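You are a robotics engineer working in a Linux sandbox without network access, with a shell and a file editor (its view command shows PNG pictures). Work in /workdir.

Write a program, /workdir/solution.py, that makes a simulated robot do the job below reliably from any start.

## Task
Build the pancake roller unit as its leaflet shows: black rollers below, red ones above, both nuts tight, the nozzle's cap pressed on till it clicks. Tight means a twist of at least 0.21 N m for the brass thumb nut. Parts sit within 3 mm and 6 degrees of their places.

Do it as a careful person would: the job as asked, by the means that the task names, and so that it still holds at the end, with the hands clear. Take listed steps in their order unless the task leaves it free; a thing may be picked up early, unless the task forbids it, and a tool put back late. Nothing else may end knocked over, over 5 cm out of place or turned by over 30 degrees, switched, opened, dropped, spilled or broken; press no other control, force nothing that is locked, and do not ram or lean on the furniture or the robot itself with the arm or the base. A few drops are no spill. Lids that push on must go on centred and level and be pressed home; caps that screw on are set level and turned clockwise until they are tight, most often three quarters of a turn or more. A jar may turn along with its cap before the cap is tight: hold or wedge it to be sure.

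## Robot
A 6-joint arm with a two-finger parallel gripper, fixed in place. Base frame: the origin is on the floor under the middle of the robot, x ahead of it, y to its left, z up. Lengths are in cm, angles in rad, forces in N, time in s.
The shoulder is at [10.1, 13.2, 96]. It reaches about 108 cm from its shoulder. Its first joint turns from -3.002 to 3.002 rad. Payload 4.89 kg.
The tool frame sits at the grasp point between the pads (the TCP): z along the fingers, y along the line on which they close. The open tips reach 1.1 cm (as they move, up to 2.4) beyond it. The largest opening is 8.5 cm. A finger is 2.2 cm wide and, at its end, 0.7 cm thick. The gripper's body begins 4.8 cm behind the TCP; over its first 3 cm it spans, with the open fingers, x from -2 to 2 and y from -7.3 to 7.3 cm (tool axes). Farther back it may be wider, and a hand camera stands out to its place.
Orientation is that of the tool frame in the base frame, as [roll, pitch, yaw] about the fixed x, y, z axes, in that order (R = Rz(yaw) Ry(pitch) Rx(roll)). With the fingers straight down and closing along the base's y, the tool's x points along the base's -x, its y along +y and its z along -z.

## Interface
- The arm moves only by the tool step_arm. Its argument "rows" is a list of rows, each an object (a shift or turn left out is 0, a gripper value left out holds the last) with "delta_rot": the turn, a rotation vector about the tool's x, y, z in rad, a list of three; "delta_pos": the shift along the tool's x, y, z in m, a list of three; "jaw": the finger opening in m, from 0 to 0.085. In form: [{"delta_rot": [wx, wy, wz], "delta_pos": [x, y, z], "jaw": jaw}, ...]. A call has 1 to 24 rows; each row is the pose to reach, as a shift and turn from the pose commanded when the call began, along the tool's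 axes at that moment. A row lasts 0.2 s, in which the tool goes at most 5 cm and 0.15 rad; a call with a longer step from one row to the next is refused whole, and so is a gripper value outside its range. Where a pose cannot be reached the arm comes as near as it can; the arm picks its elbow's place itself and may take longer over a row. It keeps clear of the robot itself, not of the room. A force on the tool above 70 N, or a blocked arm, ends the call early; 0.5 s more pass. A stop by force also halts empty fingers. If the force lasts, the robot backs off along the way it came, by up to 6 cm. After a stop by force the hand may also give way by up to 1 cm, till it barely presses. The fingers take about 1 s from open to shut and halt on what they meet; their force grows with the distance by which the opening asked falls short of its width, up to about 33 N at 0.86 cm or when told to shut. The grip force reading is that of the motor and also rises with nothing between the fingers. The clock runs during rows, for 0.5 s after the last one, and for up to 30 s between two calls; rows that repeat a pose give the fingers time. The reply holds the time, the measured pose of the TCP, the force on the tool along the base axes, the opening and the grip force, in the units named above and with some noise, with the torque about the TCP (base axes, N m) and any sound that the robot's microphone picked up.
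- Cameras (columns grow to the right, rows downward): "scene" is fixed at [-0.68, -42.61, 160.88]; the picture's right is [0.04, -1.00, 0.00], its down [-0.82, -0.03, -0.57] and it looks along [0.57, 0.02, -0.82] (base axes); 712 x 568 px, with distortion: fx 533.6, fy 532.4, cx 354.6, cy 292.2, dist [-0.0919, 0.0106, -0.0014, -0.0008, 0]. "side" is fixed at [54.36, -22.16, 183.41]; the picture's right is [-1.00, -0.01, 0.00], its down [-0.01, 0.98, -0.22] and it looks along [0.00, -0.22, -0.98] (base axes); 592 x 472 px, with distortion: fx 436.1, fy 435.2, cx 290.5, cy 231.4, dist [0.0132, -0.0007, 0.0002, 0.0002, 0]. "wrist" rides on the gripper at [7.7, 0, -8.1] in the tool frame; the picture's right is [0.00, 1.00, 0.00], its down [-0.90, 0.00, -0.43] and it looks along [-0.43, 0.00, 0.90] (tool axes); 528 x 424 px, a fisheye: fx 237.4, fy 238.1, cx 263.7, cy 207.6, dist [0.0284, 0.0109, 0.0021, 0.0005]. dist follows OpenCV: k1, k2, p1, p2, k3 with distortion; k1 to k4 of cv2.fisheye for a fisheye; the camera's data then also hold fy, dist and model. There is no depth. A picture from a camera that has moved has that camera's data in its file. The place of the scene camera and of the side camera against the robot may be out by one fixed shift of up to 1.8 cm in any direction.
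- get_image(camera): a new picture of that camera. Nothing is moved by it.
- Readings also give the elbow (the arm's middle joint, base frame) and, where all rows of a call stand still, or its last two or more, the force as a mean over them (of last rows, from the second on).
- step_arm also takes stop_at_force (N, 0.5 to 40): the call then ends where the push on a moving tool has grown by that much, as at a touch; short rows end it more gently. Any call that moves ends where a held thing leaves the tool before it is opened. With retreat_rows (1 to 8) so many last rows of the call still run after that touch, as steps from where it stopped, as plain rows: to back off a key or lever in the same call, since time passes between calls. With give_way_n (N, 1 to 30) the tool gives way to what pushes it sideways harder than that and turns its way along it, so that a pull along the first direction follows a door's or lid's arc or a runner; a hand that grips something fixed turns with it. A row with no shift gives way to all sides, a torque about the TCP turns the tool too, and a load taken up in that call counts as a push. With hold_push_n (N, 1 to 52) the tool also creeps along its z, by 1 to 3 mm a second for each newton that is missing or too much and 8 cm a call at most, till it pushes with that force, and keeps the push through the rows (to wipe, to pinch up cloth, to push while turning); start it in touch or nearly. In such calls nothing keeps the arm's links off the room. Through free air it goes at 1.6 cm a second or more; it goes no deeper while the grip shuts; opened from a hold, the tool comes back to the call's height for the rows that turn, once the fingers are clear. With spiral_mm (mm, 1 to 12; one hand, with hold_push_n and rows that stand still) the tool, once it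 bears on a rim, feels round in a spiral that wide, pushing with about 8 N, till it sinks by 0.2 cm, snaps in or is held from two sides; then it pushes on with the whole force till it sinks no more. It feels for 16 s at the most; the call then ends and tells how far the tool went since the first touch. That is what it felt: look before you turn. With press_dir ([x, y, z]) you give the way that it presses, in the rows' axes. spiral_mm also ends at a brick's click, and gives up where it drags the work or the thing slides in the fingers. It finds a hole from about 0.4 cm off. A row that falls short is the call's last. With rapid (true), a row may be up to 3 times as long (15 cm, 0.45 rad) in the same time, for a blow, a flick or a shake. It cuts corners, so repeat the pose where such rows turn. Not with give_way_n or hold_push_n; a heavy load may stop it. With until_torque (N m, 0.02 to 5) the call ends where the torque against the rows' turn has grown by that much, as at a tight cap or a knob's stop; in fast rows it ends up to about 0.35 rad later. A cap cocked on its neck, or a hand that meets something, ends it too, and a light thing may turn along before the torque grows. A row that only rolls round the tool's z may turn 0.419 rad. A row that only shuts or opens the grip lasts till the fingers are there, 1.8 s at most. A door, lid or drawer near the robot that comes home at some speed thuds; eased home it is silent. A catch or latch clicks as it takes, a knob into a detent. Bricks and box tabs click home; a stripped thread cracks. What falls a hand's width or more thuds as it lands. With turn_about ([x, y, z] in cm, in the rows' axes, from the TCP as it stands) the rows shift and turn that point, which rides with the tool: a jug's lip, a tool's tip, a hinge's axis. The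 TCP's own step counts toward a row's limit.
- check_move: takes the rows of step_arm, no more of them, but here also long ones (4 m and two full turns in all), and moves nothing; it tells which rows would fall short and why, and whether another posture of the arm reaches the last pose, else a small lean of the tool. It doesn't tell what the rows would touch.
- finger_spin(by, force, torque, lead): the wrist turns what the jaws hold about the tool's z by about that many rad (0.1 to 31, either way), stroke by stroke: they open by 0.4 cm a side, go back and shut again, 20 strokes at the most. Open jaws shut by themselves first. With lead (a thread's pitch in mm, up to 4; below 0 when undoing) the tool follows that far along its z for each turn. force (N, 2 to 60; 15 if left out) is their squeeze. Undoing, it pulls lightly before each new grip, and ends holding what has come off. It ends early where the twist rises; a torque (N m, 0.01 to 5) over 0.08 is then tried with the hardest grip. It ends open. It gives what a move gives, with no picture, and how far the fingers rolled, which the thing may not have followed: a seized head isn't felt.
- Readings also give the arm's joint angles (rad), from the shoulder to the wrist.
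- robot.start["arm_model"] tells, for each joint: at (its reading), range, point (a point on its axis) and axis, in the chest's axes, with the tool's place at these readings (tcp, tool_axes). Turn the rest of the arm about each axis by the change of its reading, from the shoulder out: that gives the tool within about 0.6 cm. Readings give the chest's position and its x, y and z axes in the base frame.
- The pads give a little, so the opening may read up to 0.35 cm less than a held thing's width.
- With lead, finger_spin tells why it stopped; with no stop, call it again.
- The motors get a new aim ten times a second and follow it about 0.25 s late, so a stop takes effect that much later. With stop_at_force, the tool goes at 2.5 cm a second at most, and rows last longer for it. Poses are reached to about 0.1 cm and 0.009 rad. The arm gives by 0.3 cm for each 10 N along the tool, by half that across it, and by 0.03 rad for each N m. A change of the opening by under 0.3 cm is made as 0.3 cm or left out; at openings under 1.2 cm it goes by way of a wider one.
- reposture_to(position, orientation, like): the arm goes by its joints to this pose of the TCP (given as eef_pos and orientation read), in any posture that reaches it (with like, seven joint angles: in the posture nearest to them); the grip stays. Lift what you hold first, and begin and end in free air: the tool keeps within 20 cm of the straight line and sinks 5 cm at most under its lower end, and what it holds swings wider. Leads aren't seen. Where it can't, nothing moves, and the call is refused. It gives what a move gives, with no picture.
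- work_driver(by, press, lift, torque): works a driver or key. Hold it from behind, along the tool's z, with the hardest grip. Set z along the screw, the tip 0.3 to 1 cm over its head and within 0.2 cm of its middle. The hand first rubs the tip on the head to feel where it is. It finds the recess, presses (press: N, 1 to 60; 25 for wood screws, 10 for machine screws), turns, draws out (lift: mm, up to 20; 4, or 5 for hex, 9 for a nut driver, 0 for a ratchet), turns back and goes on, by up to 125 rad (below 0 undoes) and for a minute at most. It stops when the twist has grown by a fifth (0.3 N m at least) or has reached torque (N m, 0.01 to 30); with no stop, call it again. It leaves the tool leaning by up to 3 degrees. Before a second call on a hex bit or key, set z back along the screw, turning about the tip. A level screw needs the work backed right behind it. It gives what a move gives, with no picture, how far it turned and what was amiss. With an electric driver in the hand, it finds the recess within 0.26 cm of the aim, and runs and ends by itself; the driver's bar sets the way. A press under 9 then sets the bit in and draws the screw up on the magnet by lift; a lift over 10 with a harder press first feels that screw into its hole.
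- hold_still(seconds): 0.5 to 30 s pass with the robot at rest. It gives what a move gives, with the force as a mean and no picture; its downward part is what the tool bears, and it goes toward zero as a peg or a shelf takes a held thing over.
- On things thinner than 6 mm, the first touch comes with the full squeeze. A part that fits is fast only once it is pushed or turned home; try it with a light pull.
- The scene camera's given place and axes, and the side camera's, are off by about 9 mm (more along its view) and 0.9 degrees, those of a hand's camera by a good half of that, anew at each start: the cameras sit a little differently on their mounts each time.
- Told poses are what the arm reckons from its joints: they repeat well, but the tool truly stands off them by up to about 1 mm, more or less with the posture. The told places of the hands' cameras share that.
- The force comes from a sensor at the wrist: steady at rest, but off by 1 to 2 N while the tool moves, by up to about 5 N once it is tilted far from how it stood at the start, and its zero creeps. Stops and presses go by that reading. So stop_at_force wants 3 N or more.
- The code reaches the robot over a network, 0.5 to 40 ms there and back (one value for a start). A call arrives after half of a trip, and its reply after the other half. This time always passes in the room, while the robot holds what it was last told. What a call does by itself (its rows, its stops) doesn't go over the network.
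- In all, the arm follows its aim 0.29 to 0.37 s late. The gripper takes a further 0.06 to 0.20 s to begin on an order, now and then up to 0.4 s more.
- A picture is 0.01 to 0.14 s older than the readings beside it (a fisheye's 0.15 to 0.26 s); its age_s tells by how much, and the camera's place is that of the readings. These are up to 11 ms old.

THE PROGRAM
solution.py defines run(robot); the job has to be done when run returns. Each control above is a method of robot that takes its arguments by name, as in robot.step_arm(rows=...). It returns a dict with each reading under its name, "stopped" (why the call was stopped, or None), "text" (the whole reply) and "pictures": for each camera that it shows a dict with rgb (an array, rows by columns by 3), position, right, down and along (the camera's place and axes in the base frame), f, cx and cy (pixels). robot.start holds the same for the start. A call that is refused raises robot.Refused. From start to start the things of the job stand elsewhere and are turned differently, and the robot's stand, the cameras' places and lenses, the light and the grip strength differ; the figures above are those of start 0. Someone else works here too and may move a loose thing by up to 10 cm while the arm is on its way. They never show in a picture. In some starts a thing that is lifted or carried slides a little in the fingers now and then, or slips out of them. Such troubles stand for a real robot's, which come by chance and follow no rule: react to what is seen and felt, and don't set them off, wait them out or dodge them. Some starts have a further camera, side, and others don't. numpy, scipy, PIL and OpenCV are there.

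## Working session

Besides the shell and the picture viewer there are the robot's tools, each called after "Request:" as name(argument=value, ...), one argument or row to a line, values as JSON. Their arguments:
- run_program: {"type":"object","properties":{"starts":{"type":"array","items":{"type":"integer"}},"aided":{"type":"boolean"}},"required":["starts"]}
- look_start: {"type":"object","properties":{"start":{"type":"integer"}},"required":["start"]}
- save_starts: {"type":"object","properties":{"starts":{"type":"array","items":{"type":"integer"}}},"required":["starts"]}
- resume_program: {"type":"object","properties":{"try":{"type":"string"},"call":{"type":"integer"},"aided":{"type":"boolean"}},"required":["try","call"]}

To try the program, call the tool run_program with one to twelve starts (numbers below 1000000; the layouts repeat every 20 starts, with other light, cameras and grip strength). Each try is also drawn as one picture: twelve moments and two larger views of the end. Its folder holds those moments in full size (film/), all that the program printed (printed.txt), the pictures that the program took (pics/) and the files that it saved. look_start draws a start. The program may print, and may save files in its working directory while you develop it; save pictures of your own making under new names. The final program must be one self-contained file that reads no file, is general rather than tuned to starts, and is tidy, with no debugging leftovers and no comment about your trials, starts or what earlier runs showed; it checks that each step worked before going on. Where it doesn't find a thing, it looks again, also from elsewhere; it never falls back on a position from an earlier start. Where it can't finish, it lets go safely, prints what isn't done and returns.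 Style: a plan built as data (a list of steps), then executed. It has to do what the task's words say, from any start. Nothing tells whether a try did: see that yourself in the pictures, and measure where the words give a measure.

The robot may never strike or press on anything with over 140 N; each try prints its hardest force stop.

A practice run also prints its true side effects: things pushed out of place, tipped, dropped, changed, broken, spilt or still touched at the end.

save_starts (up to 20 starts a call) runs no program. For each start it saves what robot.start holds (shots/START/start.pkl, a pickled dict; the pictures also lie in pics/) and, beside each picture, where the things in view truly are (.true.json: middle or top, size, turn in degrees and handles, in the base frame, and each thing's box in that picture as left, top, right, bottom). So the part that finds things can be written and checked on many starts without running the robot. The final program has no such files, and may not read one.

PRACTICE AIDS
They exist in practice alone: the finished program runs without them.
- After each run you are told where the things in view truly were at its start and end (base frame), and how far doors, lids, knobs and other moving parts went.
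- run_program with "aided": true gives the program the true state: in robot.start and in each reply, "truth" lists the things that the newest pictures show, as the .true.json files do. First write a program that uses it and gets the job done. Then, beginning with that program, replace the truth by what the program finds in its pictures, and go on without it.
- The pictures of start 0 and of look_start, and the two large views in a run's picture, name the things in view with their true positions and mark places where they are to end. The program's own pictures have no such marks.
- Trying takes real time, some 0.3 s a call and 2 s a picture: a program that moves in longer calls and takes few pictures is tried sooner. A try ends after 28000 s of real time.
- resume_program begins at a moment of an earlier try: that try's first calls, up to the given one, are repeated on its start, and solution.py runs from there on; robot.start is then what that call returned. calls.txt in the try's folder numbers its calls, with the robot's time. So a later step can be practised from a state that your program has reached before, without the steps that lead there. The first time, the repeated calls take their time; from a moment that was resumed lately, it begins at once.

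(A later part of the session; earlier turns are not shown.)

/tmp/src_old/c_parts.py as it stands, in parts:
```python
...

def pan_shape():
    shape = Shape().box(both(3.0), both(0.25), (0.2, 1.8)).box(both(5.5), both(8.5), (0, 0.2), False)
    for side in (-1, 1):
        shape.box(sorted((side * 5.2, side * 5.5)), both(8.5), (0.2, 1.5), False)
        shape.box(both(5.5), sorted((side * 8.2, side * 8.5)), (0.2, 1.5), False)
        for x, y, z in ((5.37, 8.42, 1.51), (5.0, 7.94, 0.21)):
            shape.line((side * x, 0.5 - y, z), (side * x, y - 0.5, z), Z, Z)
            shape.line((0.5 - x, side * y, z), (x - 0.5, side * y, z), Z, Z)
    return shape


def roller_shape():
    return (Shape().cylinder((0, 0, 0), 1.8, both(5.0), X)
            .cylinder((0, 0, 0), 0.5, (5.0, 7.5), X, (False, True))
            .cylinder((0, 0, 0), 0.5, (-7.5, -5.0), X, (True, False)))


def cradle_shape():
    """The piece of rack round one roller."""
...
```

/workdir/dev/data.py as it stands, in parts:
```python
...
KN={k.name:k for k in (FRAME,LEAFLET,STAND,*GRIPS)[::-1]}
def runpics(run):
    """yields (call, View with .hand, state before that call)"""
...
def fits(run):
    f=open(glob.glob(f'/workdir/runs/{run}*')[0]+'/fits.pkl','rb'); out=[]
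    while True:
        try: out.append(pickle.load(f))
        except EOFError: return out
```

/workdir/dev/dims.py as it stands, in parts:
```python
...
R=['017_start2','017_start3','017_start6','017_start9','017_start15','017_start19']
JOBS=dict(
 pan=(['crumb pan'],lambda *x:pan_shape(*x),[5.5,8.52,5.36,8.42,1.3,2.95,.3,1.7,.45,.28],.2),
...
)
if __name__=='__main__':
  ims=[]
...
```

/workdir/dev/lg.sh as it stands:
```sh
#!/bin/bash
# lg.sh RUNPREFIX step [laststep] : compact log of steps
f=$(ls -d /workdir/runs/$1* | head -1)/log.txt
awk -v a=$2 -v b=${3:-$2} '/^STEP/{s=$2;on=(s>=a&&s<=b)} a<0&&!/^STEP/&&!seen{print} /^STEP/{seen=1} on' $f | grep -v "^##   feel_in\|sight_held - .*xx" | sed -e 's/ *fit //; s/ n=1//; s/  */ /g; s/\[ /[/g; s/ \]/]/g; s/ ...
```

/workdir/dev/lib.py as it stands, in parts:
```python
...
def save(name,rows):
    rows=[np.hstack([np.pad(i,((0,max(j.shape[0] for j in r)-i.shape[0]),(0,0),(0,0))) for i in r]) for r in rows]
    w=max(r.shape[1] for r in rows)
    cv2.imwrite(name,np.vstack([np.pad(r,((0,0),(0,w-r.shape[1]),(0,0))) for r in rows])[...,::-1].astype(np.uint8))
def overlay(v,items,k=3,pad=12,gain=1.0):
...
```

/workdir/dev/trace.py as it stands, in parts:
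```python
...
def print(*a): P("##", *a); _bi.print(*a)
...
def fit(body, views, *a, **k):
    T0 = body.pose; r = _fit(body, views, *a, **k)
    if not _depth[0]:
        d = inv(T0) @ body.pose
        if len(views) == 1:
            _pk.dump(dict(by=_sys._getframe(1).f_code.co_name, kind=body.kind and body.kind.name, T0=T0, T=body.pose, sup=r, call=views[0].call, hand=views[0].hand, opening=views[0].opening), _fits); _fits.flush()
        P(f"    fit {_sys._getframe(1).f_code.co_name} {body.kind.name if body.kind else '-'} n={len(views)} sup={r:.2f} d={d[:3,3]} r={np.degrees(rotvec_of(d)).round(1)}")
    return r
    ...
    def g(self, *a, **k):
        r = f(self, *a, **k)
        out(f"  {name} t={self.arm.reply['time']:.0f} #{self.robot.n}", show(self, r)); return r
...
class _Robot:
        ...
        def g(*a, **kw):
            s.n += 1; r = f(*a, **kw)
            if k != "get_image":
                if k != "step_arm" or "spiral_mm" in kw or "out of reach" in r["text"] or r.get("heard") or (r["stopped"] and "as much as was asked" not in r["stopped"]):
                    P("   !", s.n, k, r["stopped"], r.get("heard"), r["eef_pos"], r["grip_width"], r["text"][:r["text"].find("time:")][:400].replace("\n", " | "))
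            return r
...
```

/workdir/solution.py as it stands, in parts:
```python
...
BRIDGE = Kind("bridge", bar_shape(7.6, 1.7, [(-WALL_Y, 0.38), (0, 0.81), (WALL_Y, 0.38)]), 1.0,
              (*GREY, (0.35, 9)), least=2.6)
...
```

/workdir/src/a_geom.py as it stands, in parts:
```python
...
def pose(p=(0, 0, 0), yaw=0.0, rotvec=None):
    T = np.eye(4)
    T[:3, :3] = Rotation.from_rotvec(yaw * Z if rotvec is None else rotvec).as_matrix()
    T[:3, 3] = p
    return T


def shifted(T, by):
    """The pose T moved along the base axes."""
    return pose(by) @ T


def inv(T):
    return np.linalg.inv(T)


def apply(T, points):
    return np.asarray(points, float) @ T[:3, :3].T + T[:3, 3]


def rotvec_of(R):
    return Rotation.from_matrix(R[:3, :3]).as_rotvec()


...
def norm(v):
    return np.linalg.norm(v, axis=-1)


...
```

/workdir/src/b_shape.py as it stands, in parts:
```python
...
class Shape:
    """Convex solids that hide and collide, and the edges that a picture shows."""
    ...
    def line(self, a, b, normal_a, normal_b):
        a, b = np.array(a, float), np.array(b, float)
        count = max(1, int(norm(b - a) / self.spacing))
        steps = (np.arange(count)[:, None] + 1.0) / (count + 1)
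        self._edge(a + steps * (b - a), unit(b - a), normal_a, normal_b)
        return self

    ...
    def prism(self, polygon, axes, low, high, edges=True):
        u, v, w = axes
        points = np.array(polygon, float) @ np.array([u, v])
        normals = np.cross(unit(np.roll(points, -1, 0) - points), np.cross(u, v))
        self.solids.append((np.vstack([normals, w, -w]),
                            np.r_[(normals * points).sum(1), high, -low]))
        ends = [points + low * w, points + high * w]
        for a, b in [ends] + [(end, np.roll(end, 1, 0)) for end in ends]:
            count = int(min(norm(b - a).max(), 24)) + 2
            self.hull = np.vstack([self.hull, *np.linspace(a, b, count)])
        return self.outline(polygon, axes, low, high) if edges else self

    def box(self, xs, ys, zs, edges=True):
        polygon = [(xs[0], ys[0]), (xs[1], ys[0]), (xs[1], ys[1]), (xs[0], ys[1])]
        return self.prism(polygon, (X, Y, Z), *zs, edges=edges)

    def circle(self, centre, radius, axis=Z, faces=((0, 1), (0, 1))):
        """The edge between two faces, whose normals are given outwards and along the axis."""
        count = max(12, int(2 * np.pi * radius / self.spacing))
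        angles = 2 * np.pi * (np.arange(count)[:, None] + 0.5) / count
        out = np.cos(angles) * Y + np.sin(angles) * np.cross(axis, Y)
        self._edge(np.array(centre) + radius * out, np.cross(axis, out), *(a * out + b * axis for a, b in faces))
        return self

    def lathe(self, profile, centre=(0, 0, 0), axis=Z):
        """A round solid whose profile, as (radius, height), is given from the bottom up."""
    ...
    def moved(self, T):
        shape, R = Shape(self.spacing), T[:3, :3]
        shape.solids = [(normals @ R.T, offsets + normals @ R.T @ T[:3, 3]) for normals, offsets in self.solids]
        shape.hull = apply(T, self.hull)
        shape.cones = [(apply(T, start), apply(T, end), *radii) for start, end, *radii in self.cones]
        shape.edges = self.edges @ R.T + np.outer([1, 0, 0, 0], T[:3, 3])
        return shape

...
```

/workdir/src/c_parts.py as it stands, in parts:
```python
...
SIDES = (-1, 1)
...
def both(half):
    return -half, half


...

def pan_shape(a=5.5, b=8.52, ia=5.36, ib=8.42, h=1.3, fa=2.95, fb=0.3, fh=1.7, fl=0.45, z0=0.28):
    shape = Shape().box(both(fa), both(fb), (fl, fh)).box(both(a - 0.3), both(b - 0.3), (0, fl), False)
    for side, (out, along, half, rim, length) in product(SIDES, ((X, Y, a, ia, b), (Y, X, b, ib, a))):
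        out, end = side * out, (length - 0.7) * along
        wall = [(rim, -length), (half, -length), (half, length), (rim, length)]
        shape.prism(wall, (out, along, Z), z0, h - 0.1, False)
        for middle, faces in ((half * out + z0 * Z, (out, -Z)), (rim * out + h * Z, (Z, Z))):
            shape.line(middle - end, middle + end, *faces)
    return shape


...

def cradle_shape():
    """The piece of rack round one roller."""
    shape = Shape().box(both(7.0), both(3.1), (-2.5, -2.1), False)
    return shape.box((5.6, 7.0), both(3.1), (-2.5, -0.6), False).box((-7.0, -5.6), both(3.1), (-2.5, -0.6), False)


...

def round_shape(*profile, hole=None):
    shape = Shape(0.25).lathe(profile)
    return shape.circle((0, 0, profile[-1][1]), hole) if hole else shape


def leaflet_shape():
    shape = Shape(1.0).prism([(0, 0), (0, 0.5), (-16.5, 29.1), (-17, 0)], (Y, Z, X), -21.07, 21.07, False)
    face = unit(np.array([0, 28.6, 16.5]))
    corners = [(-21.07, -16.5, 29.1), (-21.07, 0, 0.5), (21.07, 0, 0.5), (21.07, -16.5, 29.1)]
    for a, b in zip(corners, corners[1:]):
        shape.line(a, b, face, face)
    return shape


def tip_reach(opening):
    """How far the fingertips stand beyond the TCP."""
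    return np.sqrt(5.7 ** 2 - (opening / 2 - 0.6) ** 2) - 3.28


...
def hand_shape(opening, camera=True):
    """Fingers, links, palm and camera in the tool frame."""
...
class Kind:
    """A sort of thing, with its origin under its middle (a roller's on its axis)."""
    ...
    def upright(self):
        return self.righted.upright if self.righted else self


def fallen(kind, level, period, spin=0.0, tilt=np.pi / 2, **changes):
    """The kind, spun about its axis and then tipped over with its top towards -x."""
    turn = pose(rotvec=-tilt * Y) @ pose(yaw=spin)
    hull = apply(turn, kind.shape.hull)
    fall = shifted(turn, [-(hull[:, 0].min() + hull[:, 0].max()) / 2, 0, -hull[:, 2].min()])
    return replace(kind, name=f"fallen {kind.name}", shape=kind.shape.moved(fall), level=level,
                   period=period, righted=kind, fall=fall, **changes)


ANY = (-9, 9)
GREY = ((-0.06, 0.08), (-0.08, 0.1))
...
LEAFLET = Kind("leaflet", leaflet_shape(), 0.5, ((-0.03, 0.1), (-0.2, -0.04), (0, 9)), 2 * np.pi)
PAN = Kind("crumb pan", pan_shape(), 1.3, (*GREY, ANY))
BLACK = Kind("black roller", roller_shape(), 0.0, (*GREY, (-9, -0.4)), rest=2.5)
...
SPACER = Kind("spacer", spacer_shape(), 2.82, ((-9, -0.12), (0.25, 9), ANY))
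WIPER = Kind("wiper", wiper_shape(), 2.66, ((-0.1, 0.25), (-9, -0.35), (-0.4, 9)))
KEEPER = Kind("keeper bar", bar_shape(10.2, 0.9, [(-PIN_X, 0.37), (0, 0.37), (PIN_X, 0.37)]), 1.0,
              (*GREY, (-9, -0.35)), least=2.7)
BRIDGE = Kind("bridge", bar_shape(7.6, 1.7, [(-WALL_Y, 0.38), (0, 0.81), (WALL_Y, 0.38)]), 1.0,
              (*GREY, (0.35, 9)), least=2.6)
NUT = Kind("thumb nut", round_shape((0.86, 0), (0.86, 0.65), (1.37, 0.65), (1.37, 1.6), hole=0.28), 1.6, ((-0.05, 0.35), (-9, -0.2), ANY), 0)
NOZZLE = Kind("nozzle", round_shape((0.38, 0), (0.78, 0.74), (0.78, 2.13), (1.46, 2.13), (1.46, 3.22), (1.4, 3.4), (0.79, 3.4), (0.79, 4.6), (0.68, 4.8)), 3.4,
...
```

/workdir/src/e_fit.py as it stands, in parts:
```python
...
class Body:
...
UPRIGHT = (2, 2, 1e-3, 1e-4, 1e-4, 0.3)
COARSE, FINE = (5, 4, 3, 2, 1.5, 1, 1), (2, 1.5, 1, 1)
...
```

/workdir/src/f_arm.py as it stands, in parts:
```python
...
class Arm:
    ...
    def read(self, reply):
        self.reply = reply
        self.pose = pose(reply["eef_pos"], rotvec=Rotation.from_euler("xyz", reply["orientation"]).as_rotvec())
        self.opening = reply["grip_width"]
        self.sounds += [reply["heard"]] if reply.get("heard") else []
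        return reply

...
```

View /tmp/a.png

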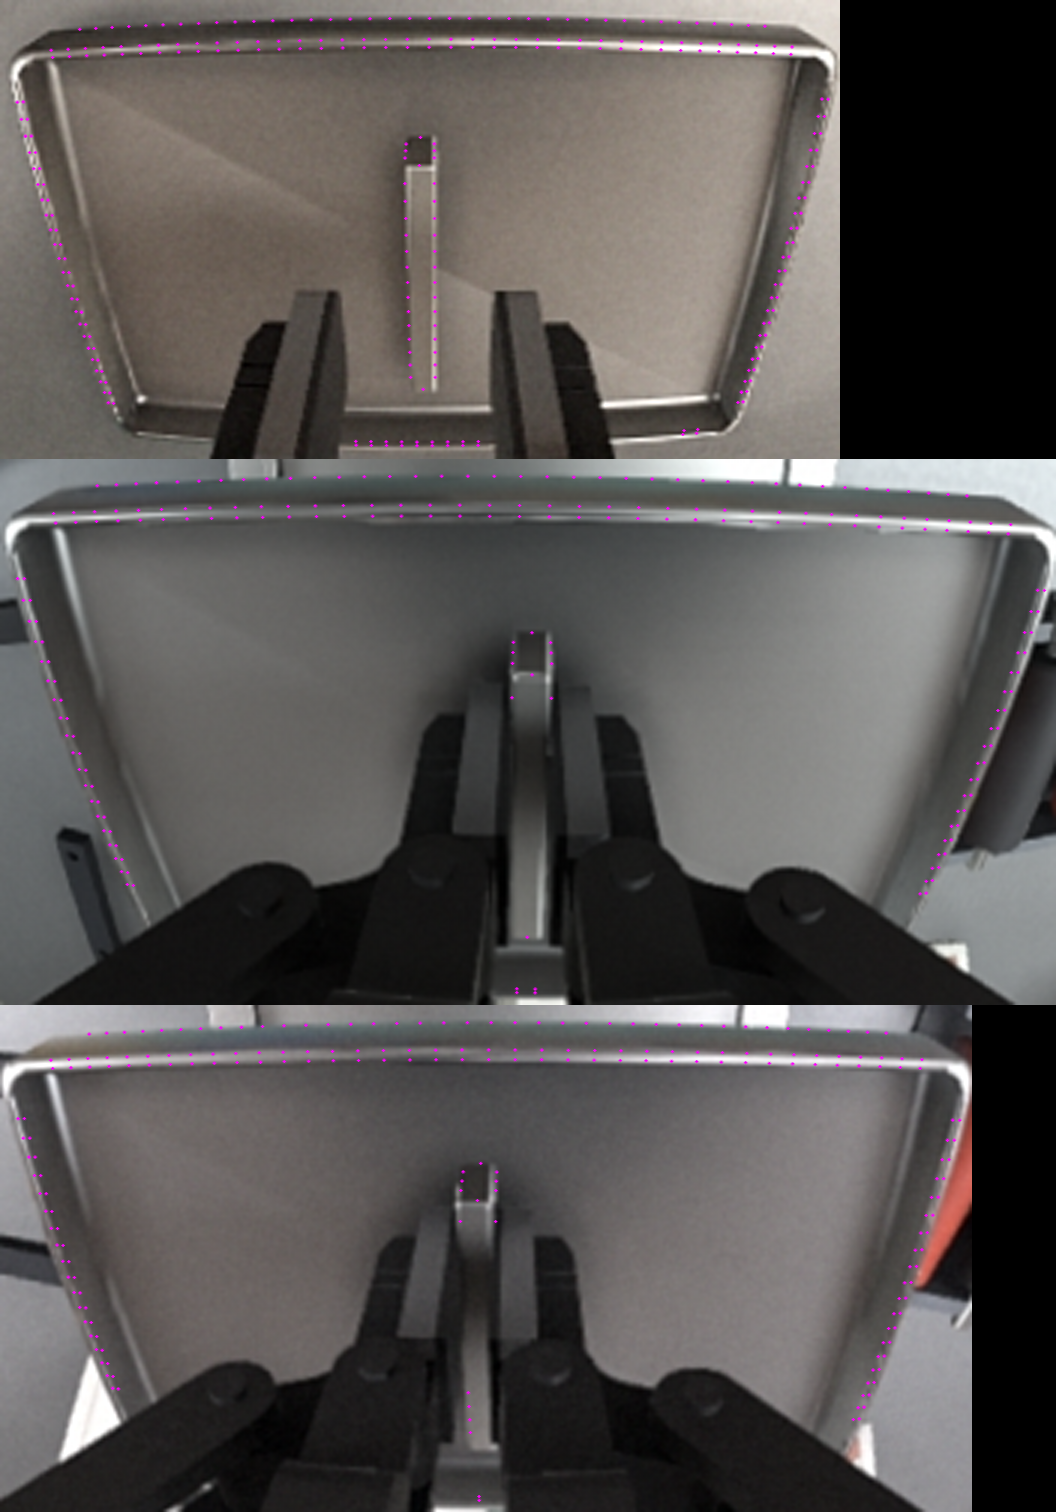

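```bash
cd /workdir && python3 - <<'E'
p='src/c_parts.py'; s=open(p).read()
a=s.index('def pan_shape'); b=s.index('def cradle_shape')
s=s[:a]+'''def pan_shape():
    shape = Shape().box(both(2.97), both(0.29), (0.47, 1.76)).box(both(5), both(8), (0, 0.47), False)
    for side, (out, along, half, length) in product(SIDES, ((X, Y, 5.39, 8.47), (Y, X, 8.47, 5.39))):
        out, end, inner = side * out, (length - 0.7) * along, half - 0.15
        wall = [(inner, -length), (half, -length), (half, length), (inner, length)]
        shape.prism(wall, (out, along, Z), 0.1, 1.35, False)
        for reach, height, faces in ((half + 0.02, 0.1, (out, -Z)), (half, 1.45, (Z, out)), (inner, 1.45, (Z, -out))):
            middle = reach * out + height * Z
            shape.line(middle - end, middle + end, *faces)
    return shape


def roller_shape():
    half = [(1.81, 4.88), (1.57, 5.04), (0.61, 5.04), (0.61, 5.6), (0.44, 5.6), (0.44, 7.49)]
    return Shape().lathe([(radius, -x) for radius, x in half[::-1]] + half, axis=X)


'''+s[b:]
a=s.index('def round_shape'); b=s.index('def leaflet_shape')
s=s[:a]+'''def round_shape(*profile, top_hole=0.0, bottom_hole=0.0):
    shape = Shape(0.25).lathe(profile)
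    for radius, height, side in ((top_hole, profile[-1][1], 1), (bottom_hole, 0, -1)):
        if radius:
            shape.circle((0, 0, height), radius, faces=((0, side), (0, side)))
    return shape


def nozzle_shape():
    return round_shape((0.38, 0), (0.78, 0.74), (0.78, 2.13), (1.46, 2.13), (1.46, 3.22), (1.4, 3.4),
                       (0.79, 3.4), (0.79, 4.6), (0.68, 4.8))


def nut_shape():
    return round_shape((0.86, 0), (0.86, 0.65), (1.37, 0.65), (1.37, 1.6), top_hole=0.28, bottom_hole=0.28)


def stand_shape():
    return round_shape((2.4, 0), (2.4, 0.4), (1.1, 0.4), (1.1, 2.9), top_hole=0.8)


'''+s[b:]
a=s.index('NUT = Kind')
s=s[:a]+'''NUT = Kind("thumb nut", nut_shape(), 1.6, ((-0.05, 0.35), (-9, -0.2), ANY), 0)
NOZZLE = Kind("nozzle", nozzle_shape(), 3.4, (*GREY, ANY), 0, least=1.85)
CAP = Kind("cap", round_shape((1.18, 0), (1.18, 1.78), bottom_hole=0.8), 1.78, ((-9, -0.25), (-9, -0.2), ANY), 0)
STAND = Kind("stand", stand_shape(), 2.9, (*GREY, (-9, -0.2)), 0)

SPACER_ON_EDGE = fallen(SPACER, "on its edge", 2.18, np.pi)
SPACER_ON_FACE = fallen(SPACER, "on its face", 1.68, np.pi, spin=np.pi / 2)
WIPER_ON_END = fallen(WIPER, "on its end", 13.66, np.pi)
WIPER_ON_SIDE = fallen(WIPER_ON_END, "on its side", 1.18, np.pi, spin=np.pi / 2)
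KEEPER_ON_END = fallen(KEEPER, "on its end", 20.4, np.pi)
NUT_ON_SIDE = fallen(NUT, "on its side", 1.37, 2 * np.pi)
NUT_LEANING = fallen(NUT, "leaning", 1.3, 2 * np.pi, tilt=0.9)
NUT_UPSIDE_DOWN = fallen(NUT_ON_SIDE, "upside down", 0.95, 0)
NOZZLE_ON_SIDE = fallen(NOZZLE, "on its side", 1.46, 2 * np.pi)
NOZZLE_LEANING = fallen(NOZZLE, "leaning", 1.55, 2 * np.pi, tilt=1.11)
CAP_ON_SIDE = fallen(CAP, "on its side", 1.18, 2 * np.pi)
CAP_UPSIDE_DOWN = fallen(CAP_ON_SIDE, "upside down", 1.78, 0)
'''
s=s.replace('KEEPER_ON_END = fallen(KEEPER, "on its end", 20.4, np.pi)\n','')
s=s.replace('def fallen(kind, level, period, spin=0.0, tilt=np.pi / 2, **changes):','def fallen(kind, stance, level, period, spin=0.0, tilt=np.pi / 2):')
s=s.replace('''name=f"fallen {kind.name}", shape=kind.shape.moved(fall), level=level,
                   period=period, righted=kind, fall=fall, **changes)''','''name=f"{kind.upright.name} {stance}", shape=kind.shape.moved(fall), level=level,
                   period=period, righted=kind, fall=fall)''')
s=s.replace('pan_shape(), 1.3,','pan_shape(), 1.45,')
open(p,'w').write(s)
p='src/b_shape.py'; s=open(p).read()
s=s.replace('''        for a, b in [ends] + [(end, np.roll(end, 1, 0)) for end in ends]:
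            count = int(min(norm(b - a).max(), 24)) + 2
            self.hull = np.vstack([self.hull, *np.linspace(a, b, count)])
''','''        for a, b in [ends] + [(end, np.roll(end, 1, 0)) for end in ends]:
            count = int(min(norm(b - a).max(), 24)) + 2
            self.hull = np.vstack([self.hull, *np.linspace(a, b, count)])
        self.hull = np.vstack([self.hull, np.mean(ends, (0, 1))])
''')
open(p,'w').write(s)
E
cd dev && cat > st1.py <<'E'
from data import *
import sys
np.set_printoptions(suppress=True,precision=2,linewidth=200)
R=['017_start2','017_start3','017_start6','017_start9','017_start15','017_start19']
def dec(L): return [Body(KN[e[0]].shape,e[1],KN[e[0]]) for e in L if e[0] in KN]
rows={}
for run in R:
    P={c:(v,s) for c,v,s in runpics(run)}; F=fits(run)
    for f in F:
        if f['by']!='inspect': continue
        v,s=P[f['call']]; v.blockers=[(hand_shape(round(f['opening'],1),False),f['hand'],.1)]
        k=KN[f['kind']]; others=dec(s['fixed'][:1]+s['built']); seat=f['T0']
        a=Body(k.shape,seat,k); sa=fit(a,[v],(0.2,0.2,0.01,0.003,0.003,0.02),(3,)+FINE,others)
        b=Body(k.shape,seat,k); sl=(0.3,0.3,0.3,1e-3 if k.rest else .05,0.05,0.03)
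        sb=fit(b,[v],sl,(8,6,4,3)+FINE,others)
        c=Body(k.shape,seat,k); sc=fit(c,[v],sl,(3,)+FINE,others)
        if sc>sb: b,sb=c,sc
        dev=np.abs(apply(b.pose,k.shape.hull)-apply(seat,k.shape.hull))[:,2].max()
        rows.setdefault(k.name,[]).append((run[9:],s['i'],sa,norm((inv(seat)@a.pose)[:2,3]),sb-sa,dev,norm((inv(seat)@b.pose)[:2,3])))
for k,r in rows.items():
    A=np.array([x[2:] for x in r]); print(k,len(r),'sup,xy,gain,dz,xy2 med',np.median(A,0),'min',A.min(0)[:1],'max',A.max(0)[1:])
    for x in r:
        if x[2]<.55 or x[3]>.15 or x[4]>.1: print('    ',x[:2],np.array(x[2:]))
E
python3 st1.py
```

```text
crumb pan 6 sup,xy,gain,dz,xy2 med [0.72 0.13 0.03 0.13 0.1 ] min [0.58] max [0.2  0.05 0.2  0.2 ]
     ('2', 0) [0.58 0.2  0.02 0.14 0.17]
     ('6', 0) [0.77 0.19 0.02 0.2  0.2 ]
black roller 12 sup,xy,gain,dz,xy2 med [0.65 0.08 0.03 0.12 0.07] min [0.49] max [0.16 0.1  0.32 0.15]
     ('2', 2) [0.49 0.06 0.02 0.11 0.06]
     ('3', 1) [0.64 0.04 0.1  0.32 0.07]
     ('9', 2) [0.6  0.16 0.07 0.09 0.15]
     ('19', 2) [0.55 0.08 0.01 0.1  0.04]
spacer 24 sup,xy,gain,dz,xy2 med [0.84 0.07 0.01 0.07 0.07] min [0.34] max [0.12 0.25 0.25 0.13]
     ('9', 4) [0.66 0.09 0.15 0.05 0.02]
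     ('9', 5) [0.34 0.03 0.25 0.05 0.07]
red roller 12 sup,xy,gain,dz,xy2 med [0.74 0.13 0.04 0.12 0.14] min [0.37] max [0.18 0.41 0.65 0.21]
     ('2', 8) [0.68 0.16 0.06 0.13 0.14]
     ('6', 7) [0.71 0.18 0.04 0.06 0.19]
     ('6', 8) [0.37 0.13 0.41 0.65 0.21]
wiper 5 sup,xy,gain,dz,xy2 med [0.89 0.07 0.04 0.09 0.07] min [0.65] max [0.09 0.05 0.16 0.11]
keeper bar 9 sup,xy,gain,dz,xy2 med [0.84 0.09 0.   0.1  0.09] min [0.76] max [0.19 0.03 0.19 0.2 ]
     ('15', 11) [ 0.86  0.19 -0.01  0.04  0.2 ]
bridge 4 sup,xy,gain,dz,xy2 med [0.8  0.06 0.14 0.3  0.03] min [0.62] max [0.07 0.31 0.36 0.05]
     ('2', 12) [0.67 0.07 0.23 0.36 0.04]
     ('19', 12) [0.62 0.06 0.31 0.35 0.02]
thumb nut 8 sup,xy,gain,dz,xy2 med [0.91 0.06 0.02 0.07 0.06] min [0.65] max [0.22 0.14 0.24 0.24]
     ('3', 13) [0.91 0.22 0.03 0.07 0.24]
     ('3', 14) [0.65 0.03 0.14 0.24 0.05]
nozzle 3 sup,xy,gain,dz,xy2 med [ 0.76  0.08 -0.01  0.02  0.07] min [0.67] max [ 0.11 -0.    0.1   0.1 ]
cap 3 sup,xy,gain,dz,xy2 med [ 0.79  0.06 -0.01  0.08  0.04] min [0.72] max [0.06 0.05 0.14 0.13]
```

```bash
cd /workdir/dev && python3 - <<'E'
s=open('dims.py').read()
a=s.index('JOBS=dict('); b=s.index("if __name__")
s=s[:a]+'''def bar(l,w,z0,h,holes):
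    shape=Shape(.3).box(both(l),both(w),(z0,h))
    for x,r in holes: shape.circle((x,0,h),r)
    return shape
JOBS=dict(
 bridge=(['bridge'],lambda l,w,z0,h,r,q,x:bar(l,w,z0,h,[(-x,r),(0,q),(x,r)]),[7.6,1.7,0,1,.38,.81,6.2],.1),
 keeper=(['keeper bar'],lambda l,w,z0,h,r,q,x:bar(l,w,z0,h,[(-x,r),(0,q),(x,r)]),[10.2,.9,0,1,.37,.37,9.2],.1),
)
'''+s[b:]
open('dims.py','w').write(s)
E
python3 dims.py bridge keeper; W=120 ./lg.sh 017_start19 12 | tail -6; grep -n "inspect bridge" -B3 ../runs/017_start2/log.txt | cut -c1-100; python3 - <<'E'
from data import *
for r in ('017_start19','017_start2'):
    print([f['call'] for f in fits(r) if f['by']=='inspect' and f['kind']=='bridge'])
E
```

```text
bridge 10 [7.637 1.714 0.923 0.967 0.329 0.788 6.211]
   take 5 med [ 0.95 -0.    0.    0.  ] min [ 0.76 -0.04  0.    0.  ] max [0.99 0.03 0.   0.  ]
   held 4 med [ 0.82 -0.   -0.03  0.24] min [ 0.74 -0.   -0.04 -0.  ] max [0.9  0.   0.   0.51]
keeper 23 [10.215  0.901  0.085  0.944  0.299  0.322  9.118]
   take 11 med [ 0.92 -0.03  0.    0.  ] min [ 0.73 -0.09  0.    0.  ] max [0.96 0.04 0.   0.  ]
   held 11 med [ 0.86  0.1  -0.05 -0.11] min [ 0.71 -0.12 -0.25 -0.49] max [0.93 0.15 0.17 0.19]
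held - sup=0.94 d=[-0.01 -0.04 0.04] r=[0 -0.5 0.2]
frame sup=0.73 d=[0.08 0.01 0] r=[0 0 -0.2]
 lower t=596 #287 left=0.18 F=[-0.5, 0.7, 4.1] 
 set_jaw t=598 #288 open=4.2 g=0.1
frame sup=0.67 d=[-0.03 0.03 0] r=[0 0 0]
inspect bridge sup=0.72 d=[-0.07 0.04 0.02] r=[0 0.8 0.2]
198-  lower t=577 #267 left=0.13 F=[0.1, 0.0, 1.5] stop=False
199-  set_jaw t=579 #268 open=4.2 g=0.1
200-    fit track_frame - n=1 sup=0.65 d=[-0.05  0.02 -0.  ] r=[ 0.  -0.  -0.2]
201:    fit inspect bridge n=1 sup=0.70 d=[-0.    0.05  0.02] r=[0.1 0.4 0.4]
[290]
[270]
```

```bash
cd /workdir/dev && cat > z2.py <<'E'
from data import *
ims=[]
for r,c in (('017_start19',290),('017_start2',270)):
    P={c:v for c,v,s in runpics(r)}; F=fits(r)
    f=[f for f in F if f['by']=='inspect' and f['kind']=='bridge'][0]; g=[f for f in F if f['by']=='sight_held' and f['kind']=='bridge'][-1]
    k=[f for f in F if f['by']=='sight_held' and f['kind']=='keeper bar'][-1]
    ims+=[overlay(P[c],[(BRIDGE.shape,f['T0'])],3.5,25),overlay(P[g['call']],[(BRIDGE.shape,g['T'])],2.5,15),overlay(P[k['call']],[(KEEPER.shape,k['T'])],2.2,15)]
save('/tmp/a.png',[ims])
E
python3 z2.py
```

```text
(no output)
```

View /tmp/a.png

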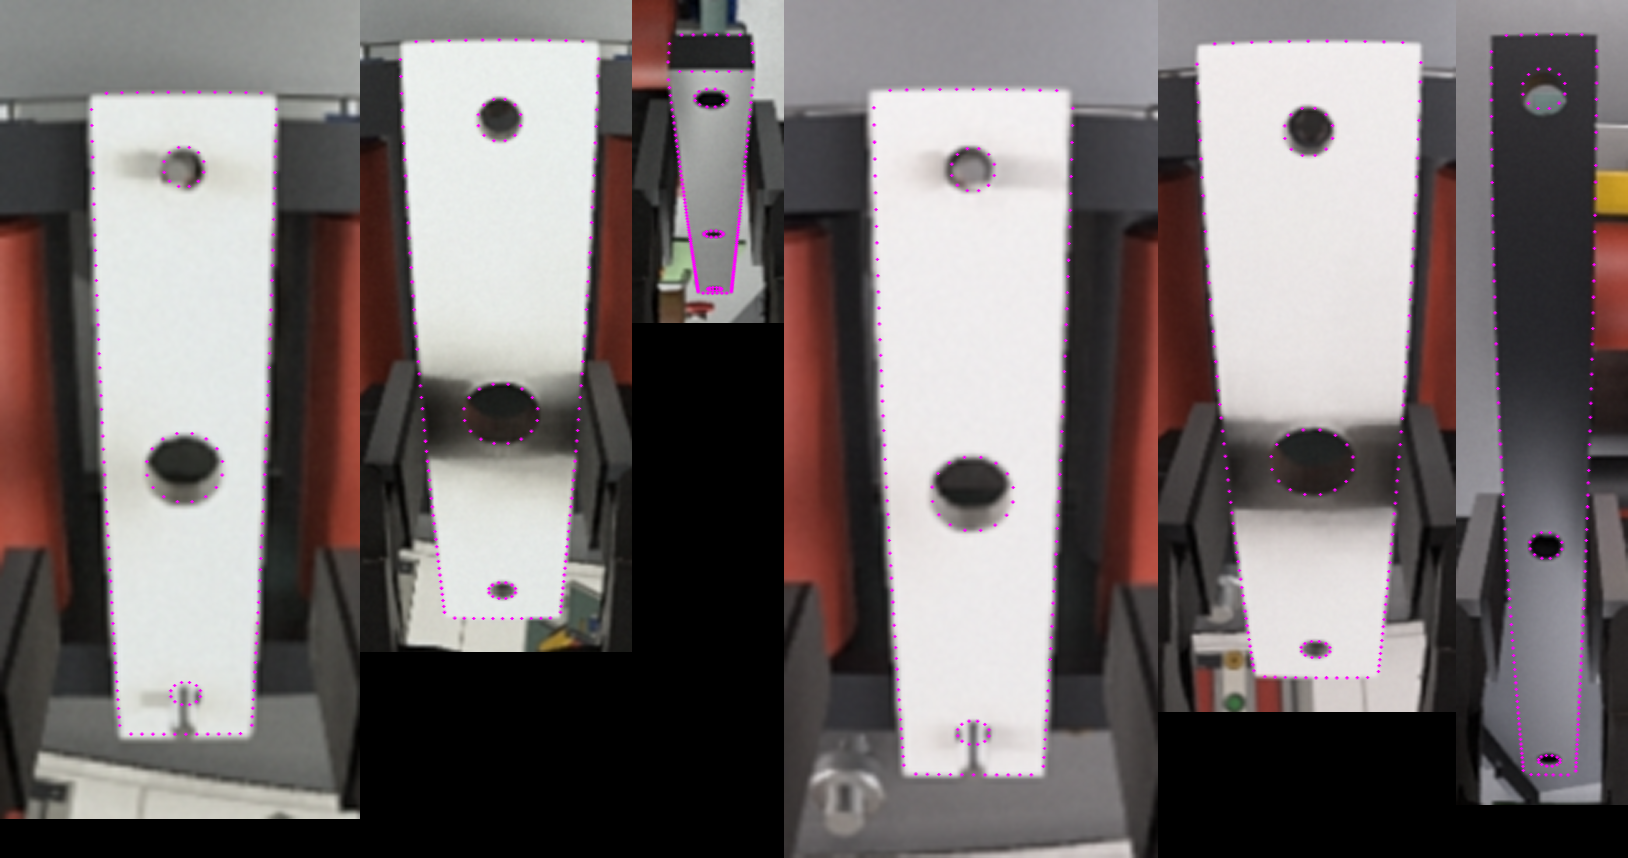

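```bash
cd /workdir && sed -i 's/bar_shape(7.6, 1.7, \[(-WALL_Y, 0.38), (0, 0.81), (WALL_Y, 0.38)\])/bar_shape(7.62, 1.72, [(-WALL_Y, 0.35), (0, 0.79), (WALL_Y, 0.35)])/; s/\[(-PIN_X, 0.37), (0, 0.37), (PIN_X, 0.37)\]/[(-PIN_X, 0.35), (0, 0.35), (PIN_X, 0.35)]/' src/c_parts.py && cd dev && cat > st2.py <<'E'
from data import *
np.set_printoptions(suppress=True,precision=2,linewidth=200)
R=['017_start2','017_start3','017_start6','017_start9','017_start15','017_start19']
rows={}
for run in R:
    P={c:(v,s) for c,v,s in runpics(run)}; F=fits(run); last=None
    for f in F:
        if f['by']=='take': tk=f
        if f['by']=='sight_held' and last=='take':
            k=KN[f['kind']]
            w=P[tk['call']][0]; w.blockers=[(hand_shape(round(tk['opening'],1),False),tk['hand'],.1)]
            p=Body(k.shape,tk['T'],k); fit(p,[w],UPRIGHT,(3,)+FINE); dx=(inv(tk['T'])@p.pose)[:3,3]
            v,s=P[f['call']]; h=f['hand']; v.blockers=[(hand_shape(round(f['opening'],1),False),h,.1)]
            d=(inv(tk['hand'])[:3,:3]@(p.pose-tk['T'])[:3,3])*[1,0,1]
            T0=shifted(f['T0'],h[:3,:3]@d); pads=h@pose((tip_reach(f['opening'])-.5)*Z)
            a=Body(k.shape,T0); sa=fit(a,[v],(0.1,0.03,0.01,0.004,0.003,0.006),(3,)+FINE,pivot=pads)
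            best=None
            for sp in ((3,)+FINE,(8,6,4,3)+FINE):
                b=Body(k.shape,T0); sb=fit(b,[v],(0.4,0.03,0.3,0.004,0.1,0.006),sp,pivot=pads)
                if best is None or sb>best[0]: best=sb,b
            sb,b=best
            dl=inv(h)[:3,:3]@(b.pose-T0)[:3,3]; da=inv(h)[:3,:3]@(a.pose-T0)[:3,3]
            rows.setdefault(k.name,[]).append((run[9:],s['i'],sa,da[0],sb-sa,dl[0],dl[2],np.degrees(rotvec_of(inv(h)@b.pose@inv(T0)@h)[1])))
        last=f['by']
for k,r in rows.items():
    A=np.array([x[2:] for x in r]); print(k,len(r),'sup,ax,gain,dx,dz,rot med',np.median(A,0),'mad',1.5*np.median(abs(A-np.median(A,0)),0))
    for x in r:
        if x[2]<.5 or x[4]>.07: print('    ',x[:2],np.array(x[2:]))
E
python3 st2.py
```

```text
crumb pan 8 sup,ax,gain,dx,dz,rot med [ 0.69  0.01  0.04  0.01 -0.06  0.08] mad [0.11 0.03 0.03 0.05 0.02 0.31]
     ('2', 0) [0.64 0.   0.1  0.01 0.14 1.42]
     ('3', 0) [ 0.7   0.02  0.1   0.04 -0.06 -0.27]
     ('15', 0) [ 0.11  0.01  0.08 -0.04  0.22 -1.1 ]
     ('15', 0) [ 0.49  0.08  0.03  0.11 -0.07  0.13]
black roller 12 sup,ax,gain,dx,dz,rot med [ 0.67 -0.    0.02  0.01  0.02  0.33] mad [0.11 0.01 0.04 0.03 0.02 0.17]
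     ('2', 1) [0.47 0.04 0.19 0.04 0.22 1.77]
     ('6', 1) [ 0.6  -0.    0.1   0.02  0.02  0.62]
spacer 25 sup,ax,gain,dx,dz,rot med [ 0.83 -0.01  0.   -0.01  0.02  0.46] mad [0.06 0.04 0.02 0.05 0.03 0.47]
red roller 12 sup,ax,gain,dx,dz,rot med [ 0.72  0.01 -0.    0.01 -0.01  0.3 ] mad [0.02 0.02 0.01 0.04 0.05 0.16]
     ('2', 7) [ 0.62 -0.04  0.1  -0.02 -0.08  0.47]
     ('9', 8) [ 0.71  0.02  0.08  0.05 -0.08  0.1 ]
wiper 5 sup,ax,gain,dx,dz,rot med [ 0.79  0.01  0.01  0.07  0.01 -0.2 ] mad [0.15 0.01 0.08 0.07 0.15 0.3 ]
     ('2', 9) [ 0.68  0.    0.18  0.12 -0.22  1.11]
     ('15', 9) [ 0.76  0.05  0.14  0.14  0.14 -0.2 ]
keeper bar 11 sup,ax,gain,dx,dz,rot med [ 0.84  0.    0.01 -0.02 -0.01  0.04] mad [0.06 0.06 0.02 0.04 0.02 0.19]
     ('2', 10) [ 0.51  0.07  0.28 -0.05  0.22 -0.1 ]
bridge 5 sup,ax,gain,dx,dz,rot med [ 0.78  0.    0.01 -0.03  0.02 -0.18] mad [0.22 0.05 0.01 0.   0.03 0.23]
     ('3', 12) [ 0.29  0.06  0.01 -0.03  0.13 -0.34]
thumb nut 8 sup,ax,gain,dx,dz,rot med [ 0.82 -0.01  0.02  0.03 -0.03 -0.42] mad [0.02 0.07 0.03 0.07 0.04 0.19]
     ('15', 13) [ 0.82 -0.05  0.08  0.   -0.08 -0.1 ]
nozzle 3 sup,ax,gain,dx,dz,rot med [ 0.72 -0.05 -0.01  0.01 -0.01  0.56] mad [0.25 0.04 0.03 0.01 0.01 0.74]
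     ('19', 15) [ 0.55 -0.05  0.08  0.01 -0.01  1.05]
cap 3 sup,ax,gain,dx,dz,rot med [ 0.75 -0.05  0.   -0.01 -0.02 -0.27] mad [0.09 0.01 0.   0.06 0.05 0.17]
     ('3', 16) [ 0.81 -0.05  0.08 -0.01 -0.07 -0.39]
```

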